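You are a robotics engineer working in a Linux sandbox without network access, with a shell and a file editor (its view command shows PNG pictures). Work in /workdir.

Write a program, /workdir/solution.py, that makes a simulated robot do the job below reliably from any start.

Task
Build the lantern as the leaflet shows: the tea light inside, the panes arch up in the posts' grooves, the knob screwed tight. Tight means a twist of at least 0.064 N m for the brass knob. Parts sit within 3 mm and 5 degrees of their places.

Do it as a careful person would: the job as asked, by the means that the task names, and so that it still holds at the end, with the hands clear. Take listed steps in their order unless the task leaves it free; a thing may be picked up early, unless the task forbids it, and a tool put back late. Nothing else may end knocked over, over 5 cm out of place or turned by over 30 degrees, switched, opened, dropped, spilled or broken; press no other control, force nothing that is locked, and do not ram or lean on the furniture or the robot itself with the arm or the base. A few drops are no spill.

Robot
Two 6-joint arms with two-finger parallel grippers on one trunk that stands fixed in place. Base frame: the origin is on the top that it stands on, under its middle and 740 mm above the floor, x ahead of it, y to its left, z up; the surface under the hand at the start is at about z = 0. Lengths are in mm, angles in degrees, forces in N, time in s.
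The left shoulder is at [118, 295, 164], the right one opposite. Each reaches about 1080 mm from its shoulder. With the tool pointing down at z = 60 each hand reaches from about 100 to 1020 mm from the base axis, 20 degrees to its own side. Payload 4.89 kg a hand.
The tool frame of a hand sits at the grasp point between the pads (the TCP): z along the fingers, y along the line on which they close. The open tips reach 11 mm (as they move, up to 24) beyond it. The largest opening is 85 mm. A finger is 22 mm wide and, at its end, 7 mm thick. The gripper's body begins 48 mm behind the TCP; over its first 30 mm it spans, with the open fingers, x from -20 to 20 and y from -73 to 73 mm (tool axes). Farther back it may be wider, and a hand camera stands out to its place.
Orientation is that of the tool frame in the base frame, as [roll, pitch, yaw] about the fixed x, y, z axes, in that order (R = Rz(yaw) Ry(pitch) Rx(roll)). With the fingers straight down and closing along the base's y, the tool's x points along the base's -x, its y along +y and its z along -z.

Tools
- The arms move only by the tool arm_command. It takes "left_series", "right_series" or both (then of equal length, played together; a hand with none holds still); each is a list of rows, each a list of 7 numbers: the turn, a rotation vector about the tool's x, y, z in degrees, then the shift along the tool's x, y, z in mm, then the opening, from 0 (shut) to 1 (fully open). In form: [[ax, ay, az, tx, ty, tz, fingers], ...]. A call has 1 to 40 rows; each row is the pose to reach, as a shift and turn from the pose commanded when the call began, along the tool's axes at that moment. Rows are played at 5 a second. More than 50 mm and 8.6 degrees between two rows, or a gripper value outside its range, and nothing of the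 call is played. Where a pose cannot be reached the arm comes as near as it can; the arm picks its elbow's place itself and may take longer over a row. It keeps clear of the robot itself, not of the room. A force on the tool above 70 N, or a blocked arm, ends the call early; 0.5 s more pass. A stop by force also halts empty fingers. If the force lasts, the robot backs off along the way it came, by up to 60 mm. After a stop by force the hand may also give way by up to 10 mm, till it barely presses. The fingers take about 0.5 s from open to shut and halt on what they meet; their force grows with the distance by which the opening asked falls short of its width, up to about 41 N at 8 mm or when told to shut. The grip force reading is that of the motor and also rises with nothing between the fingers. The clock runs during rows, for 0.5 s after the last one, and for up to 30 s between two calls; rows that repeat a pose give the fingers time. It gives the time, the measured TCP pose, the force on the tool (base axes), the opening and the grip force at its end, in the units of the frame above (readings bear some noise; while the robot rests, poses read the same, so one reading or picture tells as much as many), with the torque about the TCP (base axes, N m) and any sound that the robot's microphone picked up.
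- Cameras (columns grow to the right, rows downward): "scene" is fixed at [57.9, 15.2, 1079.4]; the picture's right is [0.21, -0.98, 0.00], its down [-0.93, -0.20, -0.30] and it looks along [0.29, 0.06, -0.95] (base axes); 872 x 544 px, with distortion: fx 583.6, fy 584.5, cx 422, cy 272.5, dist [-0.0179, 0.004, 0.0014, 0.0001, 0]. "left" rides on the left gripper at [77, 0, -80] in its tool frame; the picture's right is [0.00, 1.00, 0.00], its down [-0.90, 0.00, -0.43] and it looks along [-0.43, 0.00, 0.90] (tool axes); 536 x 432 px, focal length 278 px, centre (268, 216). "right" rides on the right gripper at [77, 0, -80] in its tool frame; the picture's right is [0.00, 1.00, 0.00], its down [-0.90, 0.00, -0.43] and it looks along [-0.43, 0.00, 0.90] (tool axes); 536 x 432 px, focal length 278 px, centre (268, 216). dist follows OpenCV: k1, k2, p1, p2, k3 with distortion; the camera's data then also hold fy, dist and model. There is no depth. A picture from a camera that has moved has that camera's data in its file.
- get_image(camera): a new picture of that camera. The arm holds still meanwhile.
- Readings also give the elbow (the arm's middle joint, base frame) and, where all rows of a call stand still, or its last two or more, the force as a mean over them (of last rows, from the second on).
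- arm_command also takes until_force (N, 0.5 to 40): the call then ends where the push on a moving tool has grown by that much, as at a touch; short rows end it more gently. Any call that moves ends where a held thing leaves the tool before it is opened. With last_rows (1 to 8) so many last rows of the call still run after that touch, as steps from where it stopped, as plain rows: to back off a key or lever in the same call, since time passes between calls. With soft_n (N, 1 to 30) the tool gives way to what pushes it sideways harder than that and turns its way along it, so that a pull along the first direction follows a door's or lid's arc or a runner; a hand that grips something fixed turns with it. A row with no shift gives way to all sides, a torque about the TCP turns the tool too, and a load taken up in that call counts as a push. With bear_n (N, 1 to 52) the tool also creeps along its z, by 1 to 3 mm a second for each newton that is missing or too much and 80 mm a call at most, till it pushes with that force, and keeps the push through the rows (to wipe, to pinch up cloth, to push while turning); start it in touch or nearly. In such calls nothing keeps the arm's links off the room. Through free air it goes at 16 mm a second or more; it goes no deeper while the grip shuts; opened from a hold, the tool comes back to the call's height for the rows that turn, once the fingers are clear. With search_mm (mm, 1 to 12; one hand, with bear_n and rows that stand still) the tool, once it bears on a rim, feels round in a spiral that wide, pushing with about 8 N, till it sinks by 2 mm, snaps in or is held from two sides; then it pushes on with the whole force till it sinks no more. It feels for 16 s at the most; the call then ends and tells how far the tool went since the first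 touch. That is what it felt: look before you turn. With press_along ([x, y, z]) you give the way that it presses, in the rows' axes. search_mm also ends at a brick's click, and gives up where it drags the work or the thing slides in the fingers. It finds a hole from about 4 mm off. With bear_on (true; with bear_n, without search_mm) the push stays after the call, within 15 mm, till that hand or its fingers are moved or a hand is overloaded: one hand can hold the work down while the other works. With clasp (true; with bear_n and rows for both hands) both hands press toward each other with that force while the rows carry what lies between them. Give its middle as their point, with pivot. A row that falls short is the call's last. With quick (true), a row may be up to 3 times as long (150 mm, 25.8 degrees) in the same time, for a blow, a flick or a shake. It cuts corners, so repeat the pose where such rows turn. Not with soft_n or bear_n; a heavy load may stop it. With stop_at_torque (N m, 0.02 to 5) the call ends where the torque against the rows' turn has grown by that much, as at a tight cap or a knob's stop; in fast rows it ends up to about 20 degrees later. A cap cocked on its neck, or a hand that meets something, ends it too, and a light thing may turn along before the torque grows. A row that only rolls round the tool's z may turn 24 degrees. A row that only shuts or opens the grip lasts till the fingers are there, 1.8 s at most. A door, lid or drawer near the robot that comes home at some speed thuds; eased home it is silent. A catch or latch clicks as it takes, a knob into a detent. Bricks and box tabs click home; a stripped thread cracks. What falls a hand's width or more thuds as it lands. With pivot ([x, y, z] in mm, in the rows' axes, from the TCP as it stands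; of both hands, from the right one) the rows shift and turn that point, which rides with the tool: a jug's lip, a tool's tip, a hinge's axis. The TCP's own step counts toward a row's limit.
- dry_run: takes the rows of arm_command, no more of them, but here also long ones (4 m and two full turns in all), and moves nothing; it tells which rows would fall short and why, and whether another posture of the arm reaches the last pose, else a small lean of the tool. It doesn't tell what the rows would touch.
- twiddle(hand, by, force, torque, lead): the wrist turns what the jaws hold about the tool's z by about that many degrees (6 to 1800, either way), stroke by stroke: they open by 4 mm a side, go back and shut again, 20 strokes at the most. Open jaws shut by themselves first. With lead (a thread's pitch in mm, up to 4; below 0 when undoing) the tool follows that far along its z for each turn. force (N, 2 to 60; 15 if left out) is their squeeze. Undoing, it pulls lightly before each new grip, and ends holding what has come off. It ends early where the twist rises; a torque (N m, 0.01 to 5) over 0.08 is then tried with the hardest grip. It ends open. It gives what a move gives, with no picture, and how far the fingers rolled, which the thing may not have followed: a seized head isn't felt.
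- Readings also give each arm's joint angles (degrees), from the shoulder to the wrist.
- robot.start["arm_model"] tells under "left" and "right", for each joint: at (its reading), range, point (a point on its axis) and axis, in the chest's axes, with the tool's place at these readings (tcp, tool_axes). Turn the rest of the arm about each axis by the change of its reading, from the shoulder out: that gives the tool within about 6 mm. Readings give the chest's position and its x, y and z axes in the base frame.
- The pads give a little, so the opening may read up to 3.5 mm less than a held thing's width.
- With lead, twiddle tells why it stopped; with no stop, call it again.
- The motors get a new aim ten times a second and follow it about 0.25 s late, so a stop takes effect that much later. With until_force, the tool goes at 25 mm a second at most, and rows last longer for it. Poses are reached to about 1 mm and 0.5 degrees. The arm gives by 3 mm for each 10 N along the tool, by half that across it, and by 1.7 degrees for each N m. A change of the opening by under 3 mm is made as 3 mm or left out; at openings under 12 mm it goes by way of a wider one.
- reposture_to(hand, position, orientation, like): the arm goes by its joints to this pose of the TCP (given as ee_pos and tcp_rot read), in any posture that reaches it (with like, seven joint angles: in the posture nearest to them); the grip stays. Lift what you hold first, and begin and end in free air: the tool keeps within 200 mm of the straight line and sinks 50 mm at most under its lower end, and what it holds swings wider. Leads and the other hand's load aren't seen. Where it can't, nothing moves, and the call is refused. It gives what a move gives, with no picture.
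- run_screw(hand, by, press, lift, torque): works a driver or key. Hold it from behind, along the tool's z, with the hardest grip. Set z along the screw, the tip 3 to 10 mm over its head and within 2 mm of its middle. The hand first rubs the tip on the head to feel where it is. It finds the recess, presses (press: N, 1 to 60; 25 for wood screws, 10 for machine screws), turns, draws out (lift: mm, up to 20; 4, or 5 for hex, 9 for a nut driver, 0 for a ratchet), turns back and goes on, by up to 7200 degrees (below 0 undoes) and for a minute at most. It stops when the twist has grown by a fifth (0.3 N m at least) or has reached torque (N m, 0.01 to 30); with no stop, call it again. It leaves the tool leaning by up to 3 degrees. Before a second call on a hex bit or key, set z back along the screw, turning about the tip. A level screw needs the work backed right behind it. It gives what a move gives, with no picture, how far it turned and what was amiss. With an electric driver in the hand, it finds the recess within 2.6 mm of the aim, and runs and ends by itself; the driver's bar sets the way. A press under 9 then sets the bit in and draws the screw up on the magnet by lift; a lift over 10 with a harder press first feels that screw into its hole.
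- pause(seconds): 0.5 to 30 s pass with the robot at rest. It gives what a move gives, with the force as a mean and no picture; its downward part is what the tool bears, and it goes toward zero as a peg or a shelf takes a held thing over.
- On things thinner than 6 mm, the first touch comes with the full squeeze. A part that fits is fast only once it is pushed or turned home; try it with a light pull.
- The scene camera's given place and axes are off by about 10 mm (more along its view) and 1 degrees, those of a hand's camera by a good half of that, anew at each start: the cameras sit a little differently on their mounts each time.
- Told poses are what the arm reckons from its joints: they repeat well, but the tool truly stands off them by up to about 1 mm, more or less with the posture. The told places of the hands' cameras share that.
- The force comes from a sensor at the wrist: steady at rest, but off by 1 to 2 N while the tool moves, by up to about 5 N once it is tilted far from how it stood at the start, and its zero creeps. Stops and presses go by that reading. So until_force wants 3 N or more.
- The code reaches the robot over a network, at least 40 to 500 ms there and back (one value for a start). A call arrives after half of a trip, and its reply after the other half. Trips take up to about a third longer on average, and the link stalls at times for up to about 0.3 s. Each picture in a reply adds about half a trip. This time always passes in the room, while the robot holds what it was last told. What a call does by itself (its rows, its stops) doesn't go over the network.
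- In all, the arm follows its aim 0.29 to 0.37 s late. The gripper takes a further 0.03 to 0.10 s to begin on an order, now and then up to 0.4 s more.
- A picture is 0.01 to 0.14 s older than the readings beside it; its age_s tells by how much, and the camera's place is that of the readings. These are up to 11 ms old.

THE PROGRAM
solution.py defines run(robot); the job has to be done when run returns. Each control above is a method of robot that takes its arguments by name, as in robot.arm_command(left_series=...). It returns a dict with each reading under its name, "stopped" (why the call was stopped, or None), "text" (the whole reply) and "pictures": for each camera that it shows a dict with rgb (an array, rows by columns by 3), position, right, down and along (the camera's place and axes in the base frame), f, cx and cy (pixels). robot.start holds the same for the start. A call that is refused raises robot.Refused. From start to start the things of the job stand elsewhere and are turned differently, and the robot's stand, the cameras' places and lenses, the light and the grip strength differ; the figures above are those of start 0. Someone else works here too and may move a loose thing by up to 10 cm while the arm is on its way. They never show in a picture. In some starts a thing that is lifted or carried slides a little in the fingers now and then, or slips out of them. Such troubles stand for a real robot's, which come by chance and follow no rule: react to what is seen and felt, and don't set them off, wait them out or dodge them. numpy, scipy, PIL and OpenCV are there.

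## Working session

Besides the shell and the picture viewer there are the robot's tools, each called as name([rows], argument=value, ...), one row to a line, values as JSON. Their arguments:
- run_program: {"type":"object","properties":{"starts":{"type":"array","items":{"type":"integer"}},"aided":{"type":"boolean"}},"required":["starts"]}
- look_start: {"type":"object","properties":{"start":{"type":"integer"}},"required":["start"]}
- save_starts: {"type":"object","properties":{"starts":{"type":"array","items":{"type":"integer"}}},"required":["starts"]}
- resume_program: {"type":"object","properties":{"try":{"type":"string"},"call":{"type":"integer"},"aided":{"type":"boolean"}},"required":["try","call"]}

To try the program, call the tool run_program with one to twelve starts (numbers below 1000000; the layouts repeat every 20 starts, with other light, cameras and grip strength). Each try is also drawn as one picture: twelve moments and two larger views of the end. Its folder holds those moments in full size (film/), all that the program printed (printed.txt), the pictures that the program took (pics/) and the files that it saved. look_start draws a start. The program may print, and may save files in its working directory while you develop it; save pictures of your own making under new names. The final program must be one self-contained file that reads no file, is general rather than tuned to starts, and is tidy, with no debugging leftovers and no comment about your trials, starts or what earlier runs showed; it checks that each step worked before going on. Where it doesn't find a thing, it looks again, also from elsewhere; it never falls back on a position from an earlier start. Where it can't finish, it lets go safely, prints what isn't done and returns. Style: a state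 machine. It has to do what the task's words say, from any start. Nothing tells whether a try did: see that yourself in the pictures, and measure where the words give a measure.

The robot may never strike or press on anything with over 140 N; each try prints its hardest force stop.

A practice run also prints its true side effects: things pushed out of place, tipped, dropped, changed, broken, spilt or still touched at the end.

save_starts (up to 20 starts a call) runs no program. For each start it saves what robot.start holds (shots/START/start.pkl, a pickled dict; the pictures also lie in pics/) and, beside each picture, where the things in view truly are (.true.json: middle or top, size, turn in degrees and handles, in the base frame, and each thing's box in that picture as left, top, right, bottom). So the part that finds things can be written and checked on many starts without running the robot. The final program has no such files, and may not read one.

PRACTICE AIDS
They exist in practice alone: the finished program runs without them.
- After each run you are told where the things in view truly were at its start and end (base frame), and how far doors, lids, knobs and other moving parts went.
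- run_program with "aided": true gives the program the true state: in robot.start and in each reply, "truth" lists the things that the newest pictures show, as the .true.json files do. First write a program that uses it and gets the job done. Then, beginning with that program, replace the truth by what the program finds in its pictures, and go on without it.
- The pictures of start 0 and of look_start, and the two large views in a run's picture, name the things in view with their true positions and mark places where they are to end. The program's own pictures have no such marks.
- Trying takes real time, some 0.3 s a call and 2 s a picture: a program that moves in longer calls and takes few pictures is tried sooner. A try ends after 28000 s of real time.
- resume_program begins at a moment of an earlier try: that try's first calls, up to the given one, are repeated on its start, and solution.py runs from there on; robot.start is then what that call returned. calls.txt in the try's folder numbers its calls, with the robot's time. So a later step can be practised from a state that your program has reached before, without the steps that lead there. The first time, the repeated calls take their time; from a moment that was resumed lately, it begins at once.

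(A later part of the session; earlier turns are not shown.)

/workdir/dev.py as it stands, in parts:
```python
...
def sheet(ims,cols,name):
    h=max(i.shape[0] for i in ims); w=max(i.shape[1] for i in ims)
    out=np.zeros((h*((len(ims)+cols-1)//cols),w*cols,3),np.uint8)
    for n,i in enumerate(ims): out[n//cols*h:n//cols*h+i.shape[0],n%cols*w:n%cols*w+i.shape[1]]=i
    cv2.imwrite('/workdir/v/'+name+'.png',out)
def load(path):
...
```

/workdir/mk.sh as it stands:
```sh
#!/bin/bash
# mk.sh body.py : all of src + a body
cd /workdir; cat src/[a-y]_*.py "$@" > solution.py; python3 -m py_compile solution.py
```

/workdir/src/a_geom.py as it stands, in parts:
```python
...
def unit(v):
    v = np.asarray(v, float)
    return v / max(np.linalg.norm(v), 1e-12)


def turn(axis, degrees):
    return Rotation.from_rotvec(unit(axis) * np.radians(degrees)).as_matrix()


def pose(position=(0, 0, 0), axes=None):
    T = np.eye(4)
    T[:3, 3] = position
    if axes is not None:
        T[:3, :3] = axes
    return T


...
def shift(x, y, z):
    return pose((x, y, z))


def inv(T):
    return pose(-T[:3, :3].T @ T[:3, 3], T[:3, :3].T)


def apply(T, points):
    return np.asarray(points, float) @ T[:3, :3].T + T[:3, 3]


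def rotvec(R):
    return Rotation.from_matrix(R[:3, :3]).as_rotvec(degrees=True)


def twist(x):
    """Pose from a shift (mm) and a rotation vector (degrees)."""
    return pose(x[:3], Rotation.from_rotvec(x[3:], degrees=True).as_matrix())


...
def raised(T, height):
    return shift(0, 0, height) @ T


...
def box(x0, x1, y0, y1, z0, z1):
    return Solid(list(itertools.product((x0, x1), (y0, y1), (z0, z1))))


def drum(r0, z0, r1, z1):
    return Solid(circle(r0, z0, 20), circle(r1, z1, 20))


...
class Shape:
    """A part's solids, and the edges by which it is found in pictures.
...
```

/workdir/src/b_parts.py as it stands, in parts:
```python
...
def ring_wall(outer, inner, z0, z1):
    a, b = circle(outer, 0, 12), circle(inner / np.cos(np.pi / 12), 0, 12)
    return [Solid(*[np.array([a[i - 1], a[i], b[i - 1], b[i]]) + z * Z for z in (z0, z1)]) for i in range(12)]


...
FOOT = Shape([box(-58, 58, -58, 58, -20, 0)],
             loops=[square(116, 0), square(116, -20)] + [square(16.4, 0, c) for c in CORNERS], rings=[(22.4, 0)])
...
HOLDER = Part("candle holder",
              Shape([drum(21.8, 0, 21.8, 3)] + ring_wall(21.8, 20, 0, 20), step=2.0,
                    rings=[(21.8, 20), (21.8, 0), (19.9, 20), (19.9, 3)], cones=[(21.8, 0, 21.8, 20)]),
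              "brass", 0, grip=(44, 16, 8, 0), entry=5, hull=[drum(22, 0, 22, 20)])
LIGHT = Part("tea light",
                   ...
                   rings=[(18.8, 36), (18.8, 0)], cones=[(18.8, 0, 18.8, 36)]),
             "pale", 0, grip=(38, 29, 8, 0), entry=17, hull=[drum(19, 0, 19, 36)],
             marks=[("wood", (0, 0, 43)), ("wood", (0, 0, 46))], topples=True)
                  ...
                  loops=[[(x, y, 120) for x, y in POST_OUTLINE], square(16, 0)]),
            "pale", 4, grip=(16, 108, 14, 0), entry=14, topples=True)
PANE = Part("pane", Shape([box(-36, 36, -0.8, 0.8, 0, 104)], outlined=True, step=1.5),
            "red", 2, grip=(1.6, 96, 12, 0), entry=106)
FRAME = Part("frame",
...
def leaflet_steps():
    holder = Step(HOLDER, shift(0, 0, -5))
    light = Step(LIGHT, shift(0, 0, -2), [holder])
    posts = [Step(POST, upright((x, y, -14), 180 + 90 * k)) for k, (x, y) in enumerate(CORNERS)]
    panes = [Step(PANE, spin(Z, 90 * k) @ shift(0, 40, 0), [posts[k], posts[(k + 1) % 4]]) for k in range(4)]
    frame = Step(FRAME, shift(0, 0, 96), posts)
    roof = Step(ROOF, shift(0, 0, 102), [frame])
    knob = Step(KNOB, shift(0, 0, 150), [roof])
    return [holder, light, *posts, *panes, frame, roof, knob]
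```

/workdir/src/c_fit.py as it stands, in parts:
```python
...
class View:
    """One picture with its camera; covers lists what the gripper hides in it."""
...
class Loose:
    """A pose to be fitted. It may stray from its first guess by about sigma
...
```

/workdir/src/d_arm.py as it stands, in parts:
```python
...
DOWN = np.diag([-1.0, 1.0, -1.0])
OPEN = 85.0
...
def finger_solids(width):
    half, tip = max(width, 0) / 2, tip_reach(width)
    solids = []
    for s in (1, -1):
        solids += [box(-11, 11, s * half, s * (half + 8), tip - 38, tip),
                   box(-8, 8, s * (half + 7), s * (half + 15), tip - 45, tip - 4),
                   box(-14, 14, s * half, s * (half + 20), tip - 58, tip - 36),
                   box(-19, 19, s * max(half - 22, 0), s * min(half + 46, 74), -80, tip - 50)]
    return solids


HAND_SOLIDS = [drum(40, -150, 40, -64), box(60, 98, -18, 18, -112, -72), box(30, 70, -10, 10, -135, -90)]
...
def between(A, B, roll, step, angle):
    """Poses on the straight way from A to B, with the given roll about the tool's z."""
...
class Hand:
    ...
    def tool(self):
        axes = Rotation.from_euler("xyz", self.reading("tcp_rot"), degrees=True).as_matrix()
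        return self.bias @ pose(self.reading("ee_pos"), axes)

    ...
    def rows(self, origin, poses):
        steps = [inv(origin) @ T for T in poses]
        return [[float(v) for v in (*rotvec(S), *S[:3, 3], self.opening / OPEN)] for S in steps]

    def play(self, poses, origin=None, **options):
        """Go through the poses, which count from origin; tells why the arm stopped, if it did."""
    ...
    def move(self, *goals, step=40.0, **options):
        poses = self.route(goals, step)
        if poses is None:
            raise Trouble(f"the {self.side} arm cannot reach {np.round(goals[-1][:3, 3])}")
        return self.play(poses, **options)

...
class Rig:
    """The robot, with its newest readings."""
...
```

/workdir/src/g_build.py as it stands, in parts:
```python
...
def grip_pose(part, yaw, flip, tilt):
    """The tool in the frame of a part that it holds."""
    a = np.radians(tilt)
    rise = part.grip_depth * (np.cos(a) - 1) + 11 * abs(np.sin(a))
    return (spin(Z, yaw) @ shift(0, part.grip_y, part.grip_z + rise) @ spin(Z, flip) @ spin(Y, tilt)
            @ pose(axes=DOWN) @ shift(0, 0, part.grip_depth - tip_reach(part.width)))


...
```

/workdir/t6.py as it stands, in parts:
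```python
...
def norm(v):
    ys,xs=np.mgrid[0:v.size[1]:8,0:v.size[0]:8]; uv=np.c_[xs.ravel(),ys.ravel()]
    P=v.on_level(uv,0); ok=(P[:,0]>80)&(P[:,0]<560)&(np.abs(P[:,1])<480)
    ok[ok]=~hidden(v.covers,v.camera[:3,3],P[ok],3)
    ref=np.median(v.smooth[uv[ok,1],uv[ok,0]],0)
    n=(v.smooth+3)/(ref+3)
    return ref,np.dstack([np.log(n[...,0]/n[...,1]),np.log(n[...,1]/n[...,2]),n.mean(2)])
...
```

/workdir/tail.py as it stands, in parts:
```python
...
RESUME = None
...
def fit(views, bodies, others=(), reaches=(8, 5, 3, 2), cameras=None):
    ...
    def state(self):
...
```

```bash
cd /workdir; cat > show.py <<'EOF'
import sys,cv2,glob,numpy as np
d=sys.argv[1]; ims=[]
for pat in sys.argv[2:]:
    for f in sorted(glob.glob(f'/workdir/runs/{d}/{pat}*.jpg')):
        im=cv2.imread(f)[130:730,236:836]; cv2.putText(im,f.split('/')[-1],(5,20),0,0.6,(0,255,255),2); ims.append(im)
cols=min(3,len(ims)); h,w=ims[0].shape[:2]
out=np.zeros((h*((len(ims)+cols-1)//cols),w*cols,3),np.uint8)
for n,i in enumerate(ims): out[n//cols*h:n//cols*h+h,n%cols*w:n%cols*w+w]=i
cv2.imwrite('/workdir/v/a.png',out)
EOF
python3 show.py 007_start2 f021 f024 f029_check f035 f037
```

```text
(no output)
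```

View /workdir/v/a.png

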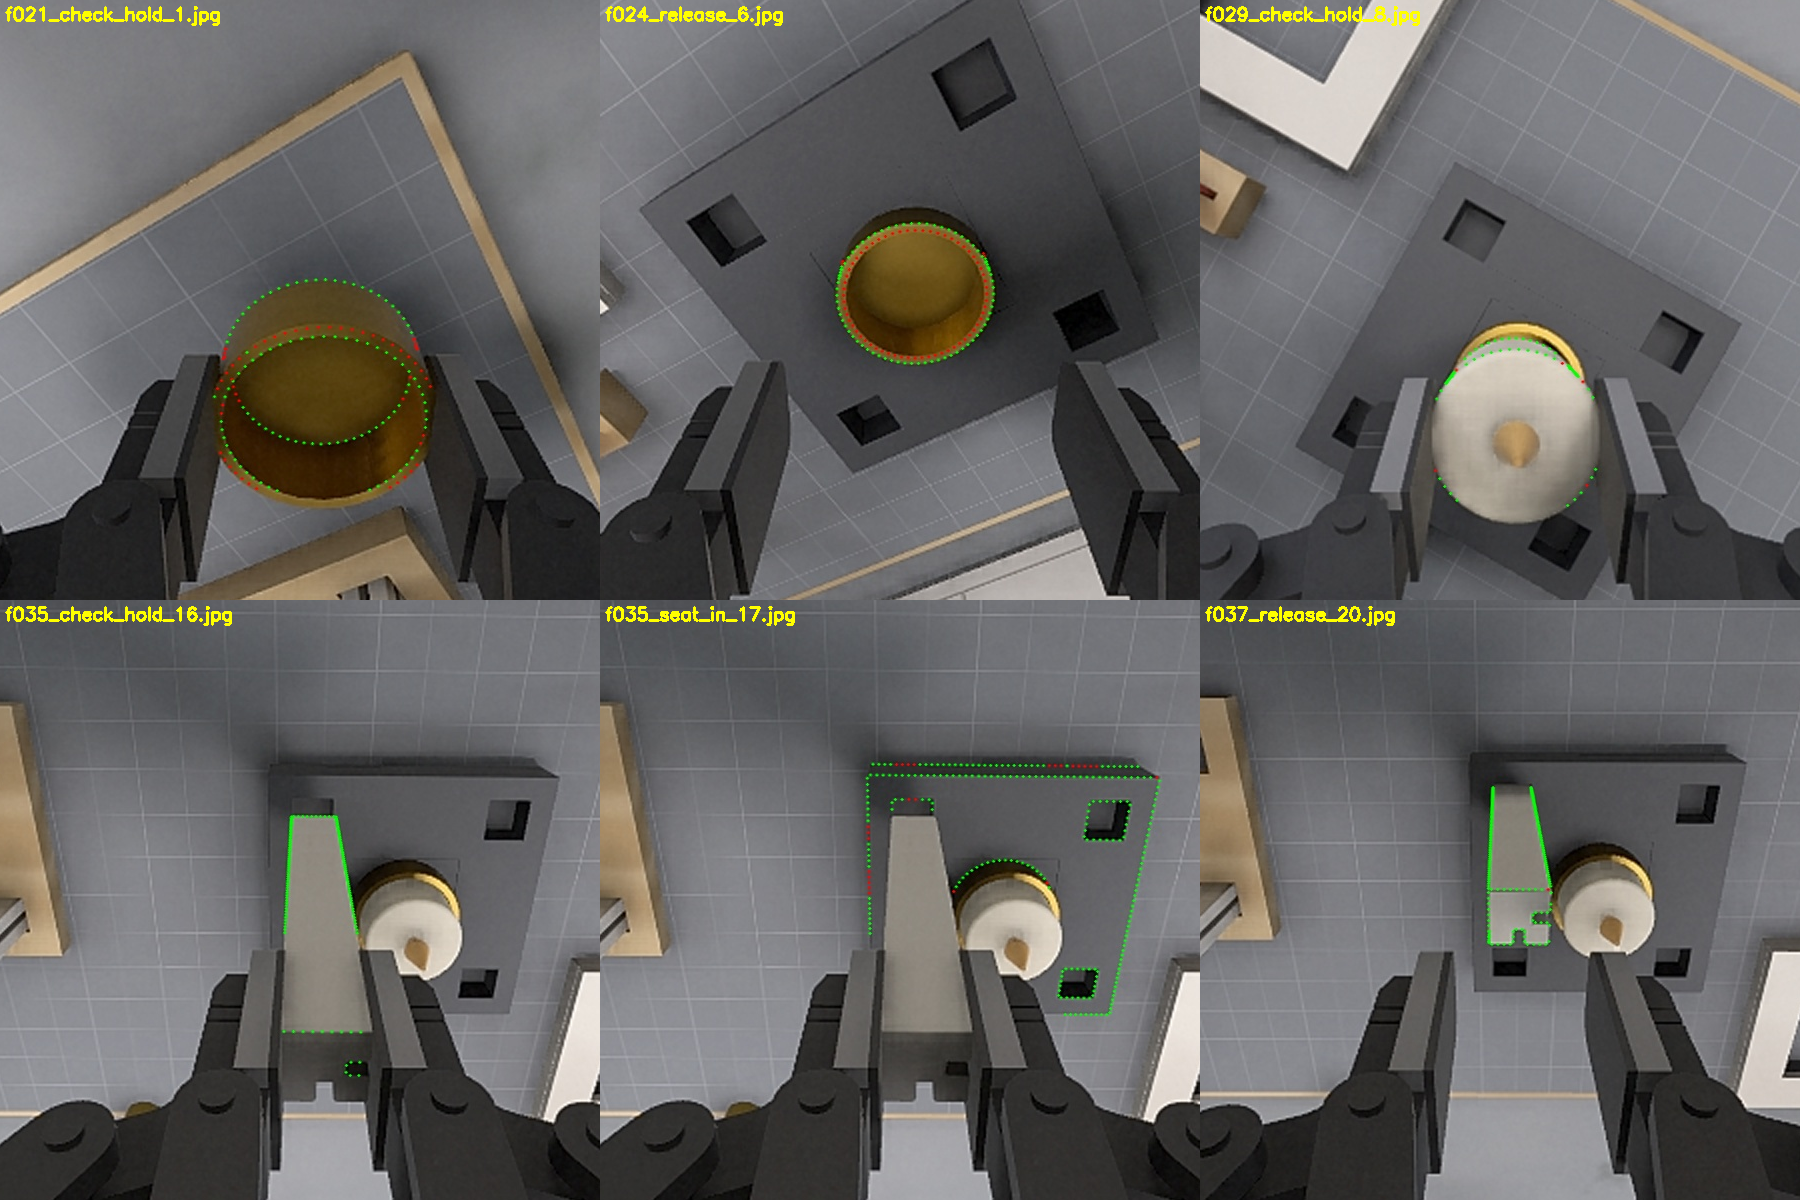

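```bash
cd /workdir; cat >> dev.py <<'EOF'
def shots_of(run):
    d=pickle.load(open(f'/workdir/runs/{run}/state.pkl','rb')); out=[]
    for n,s in enumerate(d['shots']):
        v = View(dict(rgb=s['rgb'], right=s['camera'][:3, 0], down=s['camera'][:3, 1], along=s['camera'][:3, 2], position=s['camera'][:3, 3], f=s['focal'][0], fy=s['focal'][1], cx=s['centre'][0] + .5, cy=s['centre'][1] + .5),
             [(finger_solids(w) + HAND_SOLIDS[:1], T) for w, T in zip(s['widths'], s['tools'])])
        v.tool, v.n, v.truth, v.side, v.widths = s['tool'], n, s['truth'], s['side'], s['widths']; out.append(v)
    return out
EOF
python3 - <<'EOF'
p='/workdir/src/d_arm.py'; s=open(p).read()
s=s.replace('''                   box(-19, 19, s * max(half - 22, 0), s * min(half + 46, 74), -80, tip - 50)]
    return solids
''','''                   box(-19, 19, s * half, s * min(half + 46, 74), -80, tip - 50)]
    return solids + [box(-19, 19, -half - 1, half + 1, -80, -42)]
''')
s=s.replace('''        steps = [inv(origin) @ T for T in poses]
        return [[float(v) for v in (*rotvec(S), *S[:3, 3], self.opening / OPEN)] for S in steps]
''','''        rows, last = [], np.zeros(3)
        for T in poses:
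            S = inv(origin) @ T
            turned = rotvec(S)
            last = min(turned, turned - 360 * unit(turned), key=lambda v: np.linalg.norm(v - last))
            rows.append([float(v) for v in (*last, *S[:3, 3], self.opening / OPEN)])
        return rows
''')
open(p,'w').write(s)
p='/workdir/src/b_parts.py'; s=open(p).read()
s=s.replace("shift(0, 0, -5)","shift(0, 0, -7)").replace("shift(0, 0, -2)","shift(0, 0, -4)").replace("(x, y, -14)","(x, y, -15)").replace("0, 0, 96)","0, 0, 95)").replace("0, 0, 102)","0, 0, 101)").replace("0, 0, 150)","0, 0, 149)")
s=s.replace("grip=(44, 16, 8, 0), entry=5","grip=(44, 17, 7.5, 0), entry=7").replace("entry=14","entry=15").replace("entry=106","entry=105")
open(p,'w').write(s)
EOF
cat > t9.py <<'EOF'
from dev import *
V=shots_of('007_start2')
vs=V[18:21]
for ro,ri,fl,h in [(21.8,19.9,3,20),(21.8,19.5,3,20),(22,19.5,3,20),(21.9,19.5,3,20),(21.9,19.3,3,20),(21.9,19.7,3,20),(21.9,19.5,2.5,20),(21.9,19.5,3.5,20),(21.9,20.4,3,20)]:
    sh=Shape([drum(ro, 0, ro, fl)] + ring_wall(ro, ri+.1, 0, h), step=2.0,rings=[(ro, h), (ro, 0), (ri, h), (ri, fl)], cones=[(ro, 0, ro, h)])
    b=Loose(pose((282,286,9)),(2,2,2,1,1,0),shape=sh); fit(vs,[b],reaches=(3,2,2))
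    c=Loose(V[21].tool@inv(grip_pose(HOLDER,0,0,0))@shift(0,0,1),(2,2,2,1,1,0),shape=sh); fit(V[21:22],[c],reaches=(4,3,2,2))
    d=Loose(pose((384.8,5.2,22)),(2,2,2,1,1,0),shape=sh); fit(V[24:25],[d],[(FOOT.solids,pose((385,5,29)))],reaches=(4,3,2,2))
    print(ro,ri,fl,b.x[:5],round(b.support,2),c.x[:5],round(c.support,2),d.x[:3],round(d.support,2))
EOF
python3 t9.py
```

```text
21.8 19.9 3 [-0.34  0.07 -0.08  0.18  0.83] 0.67 [-0.6   0.42 -0.26 -0.88  1.16] 0.61 [-0.49  0.23  1.13] 0.54
21.8 19.5 3 [-0.27 -0.02 -0.14 -0.29 -0.11] 0.86 [-0.75  0.23  0.32 -0.55  0.24] 0.88 [-0.22  0.12  0.58] 0.98
22 19.5 3 [-0.12 -0.01 -0.51  0.02 -0.04] 0.82 [-0.42  0.25 -0.09 -0.37  0.21] 0.91 [ 0.17 -0.1  -0.33] 0.99
21.9 19.5 3 [-0.2   0.   -0.33 -0.11 -0.06] 0.84 [-0.61  0.24  0.16 -0.44  0.21] 0.88 [-0.03  0.01  0.11] 0.99
21.9 19.3 3 [-0.23 -0.01 -0.06 -0.34 -0.37] 0.84 [-0.84  0.26  0.48 -0.23  0.13] 0.89 [-0.28  0.11  0.65] 0.97
21.9 19.7 3 [-0.21 -0.01 -0.36 -0.1   0.24] 0.84 [-0.31  0.24 -0.33 -0.7   0.5 ] 0.91 [-0.08  0.06  0.19] 0.99
21.9 19.5 2.5 [-0.09  0.02 -0.36 -0.01 -0.33] 0.83 [-0.36  0.29 -0.03 -0.29 -0.11] 0.95 [-0.03  0.01  0.11] 0.99
21.9 19.5 3.5 [-0.13 -0.03 -0.35 -0.19 -0.22] 0.83 [-0.55  0.25  0.12 -0.42  0.13] 0.78 [-0.03  0.01  0.11] 0.99
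21.9 20.4 3 [ 0.03  0.11 -0.52  0.35 -0.59] 0.62 [-0.47  0.27  0.12 -0.45  1.79] 0.52 [-0.26  0.11  0.6 ] 0.62
```

```bash
cd /workdir; python3 - <<'EOF'
p='/workdir/src/b_parts.py'; s=open(p).read()
i=s.index('              Shape([drum(21.8, 0'); j=s.index('              "brass", 0, grip=(44')
s=s[:i]+'''              Shape([drum(21.9, 0, 21.9, 2.5)] + ring_wall(21.9, 19.7, 0, 20), step=2.0,
                    rings=[(21.9, 20), (21.9, 0), (19.6, 20), (19.6, 2.5)], cones=[(21.9, 0, 21.9, 20)]),
'''+s[j:]
s=s.replace("shift(0, 0, -4)","shift(0, 0, -4.5)").replace("entry=17","entry=17.5")
open(p,'w').write(s)
EOF
cat > res.sh <<'EOF'
#!/bin/bash
# res.sh run call : build for resuming
cd /workdir; sed "s#^RESUME = None#RESUME = ('/workdir/runs/$1/state.pkl', $2)#" tail.py > /tmp/tail_r.py; ./mk.sh /tmp/tail_r.py
EOF
chmod +x res.sh; ./res.sh 007_start2 159
```

```text
(no output)
```

resume_program(try="007_start2", call=159, aided=true)

```text
start 2: the program ran to its end; ended at 312 s after 52 calls; force stops 0; side effects: none; picture: runs/008_start2/film.png
truly, at the start (base frame, mm): brass candle holder middle [282.0, 286.0, 19.0], turned -133.0 degrees; battery tea light middle [219.0, -27.0, 32.0], turned -49.0 degrees; grooved post middle [375.0, 255.0, 69.0], turned -90.0 degrees; grooved post middle [445.0, 255.0, 69.0], turned 0.0 degrees; grooved post middle [375.0, 185.0, 69.0], turned 0.0 degrees; grooved post middle [445.0, 185.0, 69.0], turned -180.0 degrees; stamped acetate pane middle [448.0, -160.0, 61.0], turned -90.0 degrees; stamped acetate pane middle [378.0, -160.0, 61.0], turned -90.0 degrees; stamped acetate pane middle [448.0, -270.0, 61.0], turned -90.0 degrees; stamped acetate pane middle [378.0, -270.0, 61.0],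 turned -90.0 degrees; square lantern frame middle [295.0, -140.0, 16.0], turned -90.0 degrees; lantern roof middle [292.0, -272.0, 38.0], turned -90.0 degrees; brass knob middle [236.0, 139.0, 22.0], turned -168.0 degrees; lantern leaflet middle [638.0, -56.0, 133.0], turned -89.0 degrees; lantern foot middle [385.0, 5.0, 19.0], turned -90.0 degrees; lantern board middle [375.0, 5.0, 14.0], turned -90.0 degrees
truly, at the end (base frame, mm): brass candle holder middle [385.0, 5.0, 32.0], turned -133.0 degrees; battery tea light middle [385.0, 5.0, 52.0], turned -19.0 degrees; grooved post middle [425.0, -35.0, 74.0], turned -90.0 degrees; grooved post middle [345.0, 45.0, 74.0], turned 90.0 degrees; grooved post middle [345.0, -35.0, 74.0], turned 180.0 degrees; grooved post middle [425.0, 45.0, 74.0], turned 0.0 degrees; stamped acetate pane middle [448.0, -160.0, 61.0], turned -90.0 degrees; stamped acetate pane middle [378.0, -161.0, 61.0], turned -90.0 degrees; stamped acetate pane middle [448.0, -270.0, 61.0], turned -90.0 degrees; stamped acetate pane middle [378.0, -270.0, 61.0], turned -90.0 degrees; square lantern frame middle [295.0, -140.0, 16.0], turned -90.0 degrees; lantern roof middle [292.0, -272.0, 38.0], turned -90.0 degrees; brass knob middle [236.0, 139.0, 22.0], turned -168.0 degrees; lantern foot middle [385.0, 5.0, 19.0], turned -90.0 degrees; lantern board middle [375.0, 5.0, 14.0], turned -90.0 degrees; lantern leaflet middle [638.0, -56.0, 133.0], turned -89.0 degrees
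61 sd [0.24 0.06 0.3  0.06 0.11 0.27]
[insert] call 183 t=270 post left
     fit check_hold pic 53 [-0.    0.06  0.03 -0.03  0.03 -0.02] sup 0.90/161 sd [0.28 0.09 0.33 0.06 0.12 0.27]
     fit seat_in pic 53 [-0.04 -0.21 -0.07 -0.03 -0.02  0.09] sup 0.93/169 sd [0.07 0.06 0.17 0.1  0.1  0.08]
     fit check_hold pic 54 [ 0.12 -0.14 -0.13 -0.12 -0.04 -0.04] sup 0.96/161 sd [0.28 0.08 0.33 0.06 0.12 0.27]
     fit seat_in pic 54 [-0.19  0.2  -0.19 -0.01 -0.02  0.01] sup 0.96/169 sd [0.06 0.06 0.14 0.09 0.09 0.07]
insert post 0 0 above 13.51 [ 0.6 -0.2  0.8] stopped in row 9 (left hand): the force on the tool changed by as much as was asked; the commanded pose now lies on the row's line, as far along as the tool got
insert post 0.7 0 above 13.61 [ 0.1 -0.3  0.4] stopped in row 8 (left hand): the force on the tool changed by as much as was asked; the commanded pose now lies on the row's line, as far along as the tool got
insert post -0.7 0 above 12.81 [ 0.4 -1.  -0.8] stopped in row 9 (left hand): the force on the tool changed by as much as was asked; the commanded pose now lies on the row's line, as far along as the tool got
insert post 0 0.7 above -1.19 [ 0.8 -0.9  0.9] stopped in row 17 (left hand): the force on the tool changed by as much as was asked; the commanded pose now lies on the row's line, as far along as the tool got
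[release] call 194 t=288 post left
     fit release pic 55 [-0.03 -0.29 -1.25  0.15 -0.25 -0.46] sup 1.00/196 sd [0.46 0.12 0.53 0.07 0.28 0.39]
seated post [-0.03 -0.29 -1.25  0.15 -0.25 -0.46] 1.0 [-0.62 -0.11 -1.36]
   at [425.12 -35.21  72.75] lean 0.3 yaw 89.6 [([425.0, -35.0, 74.0], 0, -90.0)]
[choose] call 197 t=292 post left
[find] call 197 t=292 pane left
     fit in_rack pic 56 [-0.29  0.29  0.09 -1.79  0.07  0.1 ] sup 0.93/164 sd [0.12 0.25 0.23 0.19 0.1  0.14]
   at [ 377.79 -160.15   61.06] lean 1.8 yaw 90.1 [([378.0, -160.0, 61.0], 2, -90.0)]
[approach] call 202 t=299 pane right
[grasp] call 204 t=303 pane right
     fit in_rack pic 57 [ 0.13 -0.87 -0.84 -1.98  0.08  0.  ] sup 0.94/323 sd [0.18 0.1  0.1  0.06 0.13 0.06]
[carry] call 208 t=310 pane right
     fit check_hold pic 58 [3.07 0.02 0.02 0.74 4.43 0.51] sup 0.87/151 sd [0.81 0.07 0.69 0.06 0.55 0.11]
   STOP arm_command stopped in row 5 (right hand): the held thing left the tool; the commanded pose is now the measured one
trouble: stopped in row 5 (right hand): the held thing left the tool; the commanded pose is now the measured one
calls 211 pictures 59 cpu 3
```

```bash
cd /workdir; cut -c1-190 runs/008_start2/printed.txt | head -30; tail -12 runs/008_start2/calls.txt | cut -c1-200; python3 - <<'EOF'
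from dev import *
V=shots_of('008_start2')
print([v.widths for v in V[56:]])
sheet([cv2.resize(v.rgb[:,:,::-1],None,fx=1.6,fy=1.6,interpolation=cv2.INTER_CUBIC) for v in V[56:]]+[cv2.resize(cv2.imread(glob.glob('runs/008_start2/f058*')[0]),None,fx=.8,fy=.8)],2,'a')
EOF
```

```text
[carry] call 159 t=232 post left
     fit check_hold pic 46 [-0.86  0.22  1.28 -0.16  0.02  0.05] sup 0.95/156 sd [0.28 0.06 0.31 0.06 0.13 0.28]
[insert] call 163 t=241 post left
     fit check_hold pic 47 [ 0.08  0.23 -0.11  0.11  0.01  0.02] sup 0.96/159 sd [0.32 0.08 0.36 0.06 0.15 0.28]
     fit seat_in pic 47 [-0.27  0.13 -0.43  0.02 -0.02 -0.12] sup 0.90/214 sd [0.07 0.06 0.18 0.1  0.09 0.07]
     fit check_hold pic 48 [0.21 0.03 1.   0.16 0.01 0.03] sup 0.95/161 sd [0.28 0.08 0.36 0.07 0.12 0.29]
     fit seat_in pic 48 [ 0.19 -0.19 -0.21 -0.01 -0.01  0.  ] sup 0.88/213 sd [0.05 0.05 0.12 0.09 0.09 0.06]
insert post 0 0 above -0.27 [-0.1  0.   1. ] stopped in row 16 (left hand): the force on the tool changed by as much as was asked; the commanded pose now lies on the row's line, as far along
[release] call 168 t=249 post left
     fit release pic 49 [ 0.41  0.09 -0.84  0.3  -0.18  0.14] sup 0.99/190 sd [0.45 0.12 0.5  0.06 0.28 0.43]
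seated post [ 0.41  0.09 -0.84  0.3  -0.18  0.14] 0.9947368421052631 [-0.08 -0.31 -0.49]
   at [344.91 -35.15  73.16] lean 0.3 yaw 0.2 [([345.0, -35.0, 74.0], 0, 180.0)]
[choose] call 171 t=252 post left
[find] call 171 t=252 post left
     fit in_rack pic 50 [-0.42 -1.22 -0.46 -0.31 -0.01 -0.15] sup 0.85/266 sd [0.62 0.3  0.35 0.16 0.29 0.43]
   at [374.2  254.18  68.54] lean 0.3 yaw 89.9 [([375.0, 255.0, 69.0], 0, -90.0)]
[approach] call 174 t=256 post left
[grasp] call 176 t=259 post left
     fit in_rack pic 51 [ 0.06 -0.11  0.18  0.13  0.32 -0.09] sup 0.89/464 sd [0.12 0.1  0.15 0.06 0.08 0.36]
[carry] call 180 t=266 post left
     fit check_hold pic 52 [-0.11  0.38  1.55  0.44 -0.06  0.03] sup 0.98/161 sd [0.24 0.06 0.3  0.06 0.11 0.27]
[insert] call 183 t=270 post left
     fit check_hold pic 53 [-0.    0.06  0.03 -0.03  0.03 -0.02] sup 0.90/161 sd [0.28 0.09 0.33 0.06 0.12 0.27]
     fit seat_in pic 53 [-0.04 -0.21 -0.07 -0.03 -0.02  0.09] sup 0.93/169 sd [0.07 0.06 0.17 0.1  0.1  0.08]
     fit check_hold pic 54 [ 0.12 -0.14 -0.13 -0.12 -0.04 -0.04] sup 0.96/161 sd [0.28 0.08 0.33 0.06 0.12 0.27]
     fit seat_in pic 54 [-0.19  0.2  -0.19 -0.01 -0.02  0.01] sup 0.96/169 sd [0.06 0.06 0.14 0.09 0.09 0.07]
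insert post 0 0 above 13.51 [ 0.6 -0.2  0.8] stopped in row 9 (left hand): the force on the tool changed by as much as was asked; the commanded pose now lies on the row's line, as far along 
insert post 0.7 0 above 13.61 [ 0.1 -0.3  0.4] stopped in row 8 (left hand): the force on the tool changed by as much as was asked; the commanded pose now lies on the row's line, as far alon
insert post -0.7 0 above 12.81 [ 0.4 -1.  -0.8] stopped in row 9 (left hand): the force on the tool changed by as much as was asked; the commanded pose now lies on the row's line, as far alo
insert post 0 0.7 above -1.19 [ 0.8 -0.9  0.9] stopped in row 17 (left hand): the force on the tool changed by as much as was asked; the commanded pose now lies on the row's line, as far alo
200 296.5 s dry_run
201 299.0 s arm_command
202 299.2 s get_image
203 299.7 s dry_run
204 303.0 s arm_command
205 303.2 s get_image
206 306.1 s arm_command
207 307.8 s arm_command
208 309.6 s arm_command
209 309.8 s get_image
210 310.4 s dry_run
211 312.0 s arm_command
[[27.9, 84.8], [27.9, 20.0], [27.9, 2.0]]
```

View /workdir/v/a.png

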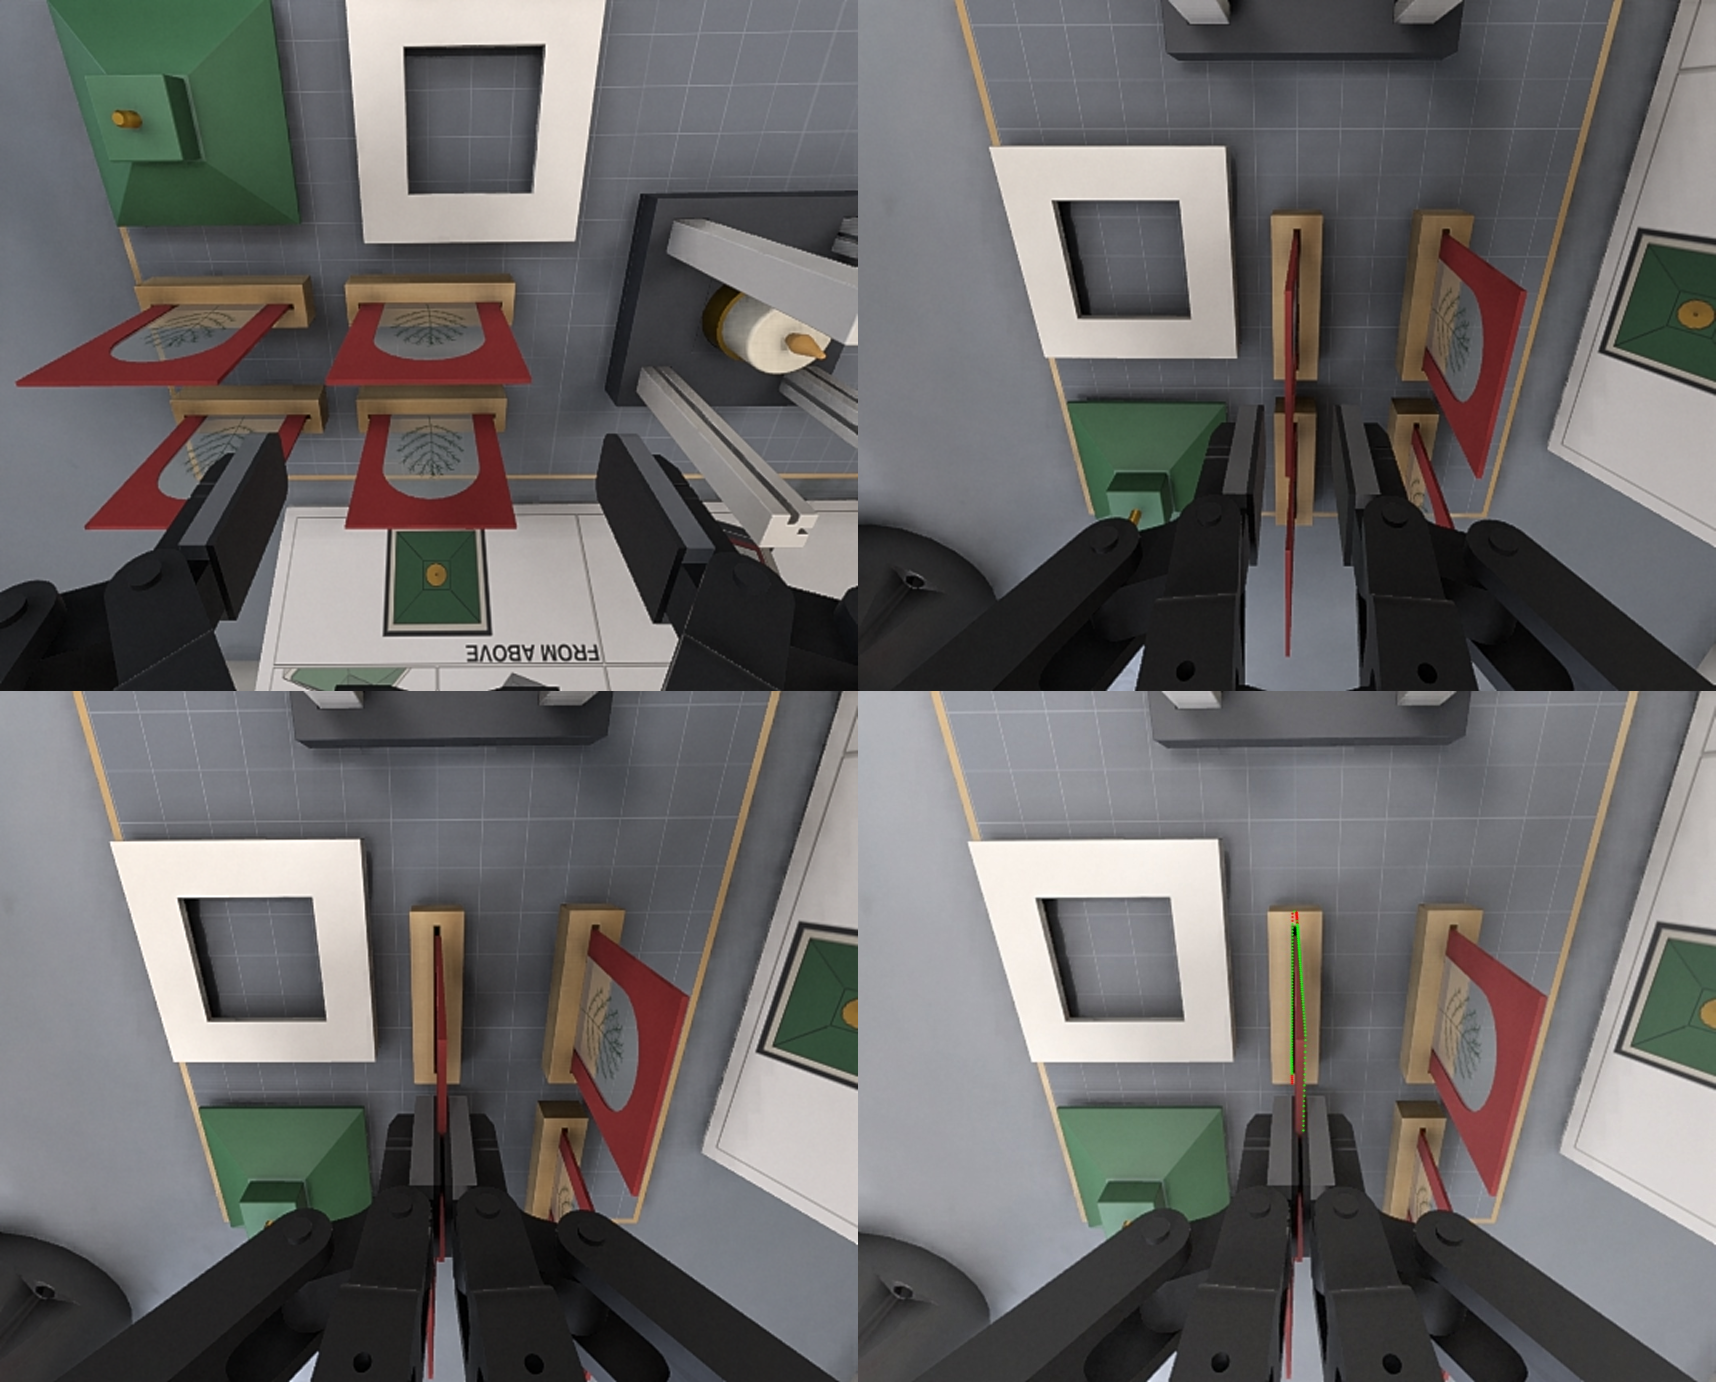

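View /workdir/runs/008_start2/film.png

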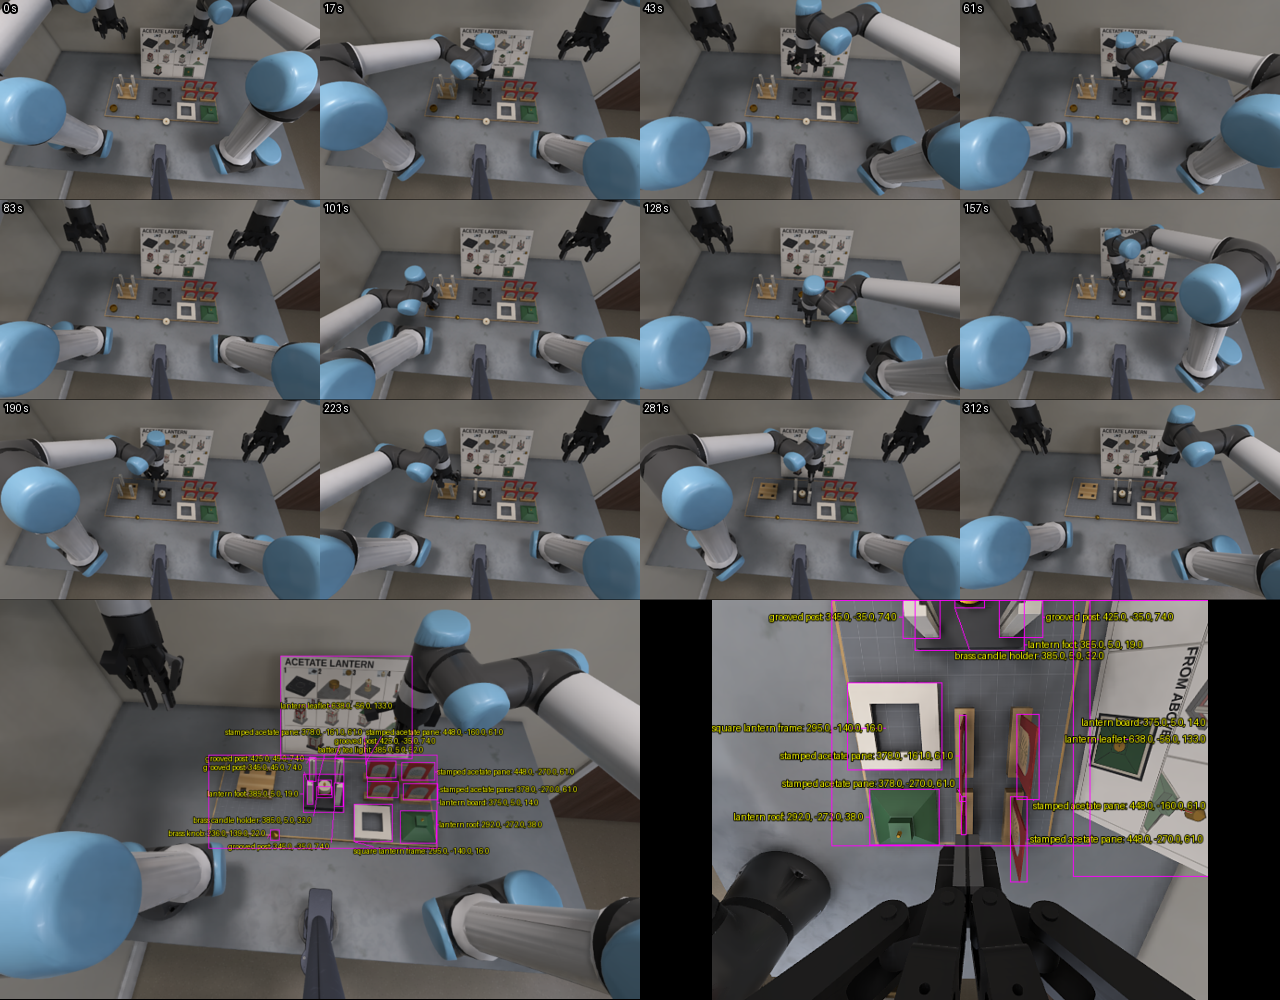

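```bash
cd /workdir; python3 - <<'EOF'
from dev import *
V=shots_of('008_start2')
for v in V[56:]:
    print(v.tool[:3,3],[(t['centre'],t['tilt'],t['yaw']) for t in v.truth if 'pane' in t['name']])
for v in V[46:56]:
    print(v.n,v.tool[:3,3],[(t['centre'],t['tilt']) for t in v.truth if 'post' in t['name'] and np.linalg.norm(v.tool[:2,3]-t['centre'][:2])<10])
EOF
```

```text
[ 377.34 -156.15  162.83] [([448.0, -160.0, 61.0], 2, -90.0), ([378.0, -160.0, 61.0], 2, -90.0), ([448.0, -270.0, 61.0], 2, -90.0), ([378.0, -270.0, 61.0], 2, -90.0)]
[ 380.05 -160.45  154.93] [([448.0, -160.0, 61.0], 2, -90.0), ([378.0, -160.0, 61.0], 2, -90.0), ([448.0, -270.0, 61.0], 2, -90.0), ([378.0, -270.0, 61.0], 2, -90.0)]
[ 380.65 -160.64  141.63] [([448.0, -160.0, 61.0], 2, -90.0), ([381.0, -161.0, 86.0], 0, -90.0), ([448.0, -270.0, 61.0], 2, -90.0), ([378.0, -270.0, 61.0], 2, -90.0)]
46 [374.3  184.3  151.11] [([375.0, 184.0, 93.0], 0)]
47 [346.6  -34.8  174.11] [([347.0, -35.0, 116.0], 0)]
48 [345.1  -34.2  152.31] [([345.0, -34.0, 92.0], 0)]
49 [345.   -35.1  189.41] [([345.0, -35.0, 74.0], 0)]
50 [389.9  257.6  181.31] []
51 [374.7  254.   170.31] [([375.0, 255.0, 69.0], 0)]
52 [374.2  254.   152.01] [([374.0, 255.0, 93.0], 0)]
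53 [424.   -34.6  175.41] [([425.0, -34.0, 117.0], 1)]
54 [423.7  -35.   152.81] [([424.0, -34.0, 94.0], 0)]
55 [424.3  -34.6  187.31] [([425.0, -35.0, 74.0], 0)]
```

```bash
cd /workdir; cat > body2.py <<'EOF'
def run(robot):
    np.set_printoptions(precision=2,suppress=True,linewidth=170)
    rig=Rig(robot); L,R=rig.hands
    for h in (L,R): h.move(raised(h.tool,380-h.tool[2,3]),h.home)
    rng=np.random.default_rng(0)
    h=L
    def err(G): 
        a=apply(h.tool,120*Z)-apply(G,120*Z); return np.r_[h.tool[:3,3]-G[:3,3],a[:2],rotvec(inv(G)@h.tool)]
    for mode in ('plain','dither','dither2','iter'):
        E=[]
        for k in range(7):
            G=pose((385+rng.uniform(-40,40),55+rng.uniform(-40,40),200),turn(Z,rng.uniform(-90,90))@DOWN)
            h.move(raised(G,25)@shift(*rng.uniform(-1,1,2),0))
            if mode=='plain':
                h.move(raised(G,4),step=8); e1=err(raised(G,4)); h.move(G,step=1)
            elif mode=='iter':
                h.move(raised(G,8),step=8); h.move(raised(G,4),step=1); e1=err(raised(G,4)); h.move(G,step=1)
            else:
                n=12; A=1.5 if mode=='dither' else 1.0
                ps=[raised(G,4+21*max(0,1-(i+1)/8))@twist(np.r_[A*(1-(i+1)/n)*np.array([np.cos(i*1.2),np.sin(i*1.2),0]),(0.5 if mode=='dither2' else 0)*(1-(i+1)/n)*np.array([np.cos(i*1.2),np.sin(i*1.2),0])]) for i in range(n)]
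                h.play(ps); e1=err(raised(G,4)); h.move(G,step=1)
            E.append(np.r_[e1,err(G)])
        print(mode,np.sqrt((np.array(E)**2).mean(0)))
    # commanded against measured
    G=pose((385,55,200),DOWN); h.move(G); h.move(G); C=h.tool
    for k in range(12):
        N=G@shift(*rng.uniform(-6,6,3)); h.play([N],origin=C); C=N; print(err(N))
EOF
./mk.sh body2.py
```

```text
(no output)
```

run_program(starts=[0], aided=true)

```text
start 0: the program ran to its end; ended at 221 s after 110 calls; force stops 0; side effects: none; picture: runs/009_start0/film.png
truly, at the start (base frame, mm): brass candle holder middle [219.0, 208.0, 15.0], turned 39.0 degrees; battery tea light middle [300.0, 185.0, 36.0], turned -15.0 degrees; grooved post middle [375.0, 305.0, 69.0], turned -90.0 degrees; grooved post middle [445.0, 305.0, 69.0], turned 0.0 degrees; grooved post middle [375.0, 235.0, 69.0], turned 0.0 degrees; grooved post middle [445.0, 235.0, 69.0], turned 180.0 degrees; stamped acetate pane middle [448.0, -110.0, 61.0], turned -90.0 degrees; stamped acetate pane middle [378.0, -110.0, 61.0], turned -90.0 degrees; stamped acetate pane middle [448.0, -220.0, 61.0], turned -90.0 degrees; stamped acetate pane middle [378.0, -220.0, 61.0], turned -90.0 degrees; square lantern frame middle [295.0, -90.0, 16.0], turned -90.0 degrees; lantern roof middle [239.0, 48.0, 38.0], turned -22.0 degrees; brass knob middle [217.0, 331.0, 13.0], turned 105.0 degrees; lantern leaflet middle [637.0, -14.0, 133.0], turned -92.0 degrees; lantern foot middle [385.0, 55.0, 19.0], turned -90.0 degrees; lantern board middle [375.0, 55.0, 14.0], turned -90.0 degrees
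truly, at the end (base frame, mm): brass candle holder middle [219.0, 208.0, 15.0], turned 39.0 degrees; battery tea light middle [300.0, 185.0, 36.0], turned -15.0 degrees; grooved post middle [375.0, 305.0, 69.0], turned -90.0 degrees; grooved post middle [445.0, 305.0, 69.0], turned 0.0 degrees; grooved post middle [375.0, 235.0, 69.0], turned 0.0 degrees; grooved post middle [445.0, 235.0, 69.0], turned 180.0 degrees; stamped acetate pane middle [448.0, -110.0, 61.0], turned -90.0 degrees; stamped acetate pane middle [378.0, -110.0, 61.0], turned -90.0 degrees; stamped acetate pane middle [448.0, -220.0, 61.0], turned -90.0 degrees; stamped acetate pane middle [378.0, -220.0, 61.0], turned -90.0 degrees; square lantern frame middle [295.0, -90.0, 16.0], turned -90.0 degrees; lantern roof middle [239.0, 48.0, 38.0], turned -22.0 degrees; brass knob middle [217.0, 331.0, 13.0], turned 105.0 degrees; lantern foot middle [385.0, 55.0, 19.0], turned -90.0 degrees; lantern board middle [375.0, 55.0, 14.0], turned -90.0 degrees; lantern leaflet middle [637.0, -14.0, 133.0], turned -92.0 degrees
plain [0.5  0.43 0.35 0.52 0.63 0.15 0.19 0.22 0.4  0.3  0.44 0.57 0.6  0.26 0.2  0.19]
dither [0.4  0.34 0.35 0.56 0.46 0.14 0.16 0.18 0.23 0.4  0.45 0.48 0.63 0.21 0.23 0.18]
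dither2 [0.43 0.29 0.22 0.63 0.47 0.21 0.22 0.18 0.43 0.42 0.31 0.7  0.44 0.18 0.25 0.18]
iter [0.42 0.54 0.36 0.72 0.68 0.29 0.21 0.17 0.23 0.24 0.33 0.46 0.63 0.2  0.21 0.21]
[ 0.23  0.47  0.38  0.44  0.68 -0.1  -0.1  -0.  ]
[-0.25  0.42  0.22 -0.04  0.63 -0.1  -0.1  -0.  ]
[-0.28  0.13 -0.22 -0.07  0.13 -0.   -0.1  -0.1 ]
[-0.54 -0.02  0.18 -0.12  0.19 -0.1  -0.2  -0.  ]
[-0.36  0.37  0.49 -0.15  0.37 -0.   -0.1   0.  ]
[-0.87 -0.13  0.02 -0.45 -0.13 -0.   -0.2   0.  ]
[-0.82  0.69  0.37 -0.61  0.9  -0.1  -0.1  -0.1 ]
[-0.64 -0.17  0.72 -0.43 -0.17 -0.   -0.1  -0.1 ]
[-1.09  0.29 -0.16 -0.88  0.5  -0.1  -0.1  -0.  ]
[-0.74  0.22  0.73 -0.53  0.22 -0.   -0.1   0.  ]
[-0.67  0.26  0.29 -0.46  0.47 -0.1  -0.1  -0.1 ]
[-0.71  0.34  0.65 -0.5   0.55 -0.1  -0.1  -0.  ]
```

```bash
cd /workdir; cat > body2.py <<'EOF'
import pickle
def run(robot):
    rig=Rig(robot); L,R=rig.hands
    h=L; C=h.tool; rng=np.random.default_rng(0); log=[]
    def go(ps,tag):
        nonlocal C
        h.play(ps,origin=C); log.append((tag,C,ps,h.tool,h.joints)); C=ps[-1]
    G=pose((385,55,200),DOWN)
    go(between(C,raised(G,120),0,40,8),'far'); go(between(C,G,0,40,8),'far')
    for k in range(40): go([G@twist(np.r_[rng.uniform(-6,6,3),rng.uniform(-2,2,3)])],'plain')
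    for k in range(4): go([C],'still')
    for k in range(14):
        N=G@shift(*rng.uniform(-6,6,3)); n=16
        go([N@twist((1-(i+1)/n)*(-1)**(i//2)*np.array([1.5,1.2,1.5,.5,.5,.5])) for i in range(n)],'dither')
    for k in range(10):
        go([raised(G,20)@shift(*rng.uniform(-1,1,3))],'up')
        go([raised(G,z) for z in (12,6,3,2,1,0)],'down')
    pickle.dump((log,dict(robot.start)),open('log.pkl','wb'))
EOF
./mk.sh body2.py
```

```text
(no output)
```

run_program(starts=[0], aided=true)

```text
start 0: the program ran to its end; ended at 126 s after 80 calls; force stops 0; side effects: none; picture: runs/010_start0/film.png
truly, at the start (base frame, mm): brass candle holder middle [219.0, 208.0, 15.0], turned 39.0 degrees; battery tea light middle [300.0, 185.0, 36.0], turned -15.0 degrees; grooved post middle [375.0, 305.0, 69.0], turned -90.0 degrees; grooved post middle [445.0, 305.0, 69.0], turned 0.0 degrees; grooved post middle [375.0, 235.0, 69.0], turned 0.0 degrees; grooved post middle [445.0, 235.0, 69.0], turned 180.0 degrees; stamped acetate pane middle [448.0, -110.0, 61.0], turned -90.0 degrees; stamped acetate pane middle [378.0, -110.0, 61.0], turned -90.0 degrees; stamped acetate pane middle [448.0, -220.0, 61.0], turned -90.0 degrees; stamped acetate pane middle [378.0, -220.0, 61.0], turned -90.0 degrees; square lantern frame middle [295.0, -90.0, 16.0], turned -90.0 degrees; lantern roof middle [239.0, 48.0, 38.0], turned -22.0 degrees; brass knob middle [217.0, 331.0, 13.0], turned 105.0 degrees; lantern leaflet middle [637.0, -14.0, 133.0], turned -92.0 degrees; lantern foot middle [385.0, 55.0, 19.0], turned -90.0 degrees; lantern board middle [375.0, 55.0, 14.0], turned -90.0 degrees
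truly, at the end (base frame, mm): brass candle holder middle [219.0, 208.0, 15.0], turned 39.0 degrees; battery tea light middle [300.0, 185.0, 36.0], turned -15.0 degrees; grooved post middle [375.0, 305.0, 69.0], turned -90.0 degrees; grooved post middle [445.0, 305.0, 69.0], turned 0.0 degrees; grooved post middle [375.0, 235.0, 69.0], turned 0.0 degrees; grooved post middle [445.0, 235.0, 69.0], turned 180.0 degrees; stamped acetate pane middle [448.0, -110.0, 61.0], turned -90.0 degrees; stamped acetate pane middle [378.0, -110.0, 61.0], turned -90.0 degrees; stamped acetate pane middle [448.0, -220.0, 61.0], turned -90.0 degrees; stamped acetate pane middle [378.0, -220.0, 61.0], turned -90.0 degrees; square lantern frame middle [295.0, -90.0, 16.0], turned -90.0 degrees; lantern roof middle [239.0, 48.0, 38.0], turned -22.0 degrees; brass knob middle [217.0, 331.0, 13.0], turned 105.0 degrees; lantern foot middle [385.0, 55.0, 19.0], turned -90.0 degrees; lantern board middle [375.0, 55.0, 14.0], turned -90.0 degrees; lantern leaflet middle [637.0, -14.0, 133.0], turned -92.0 degrees
```

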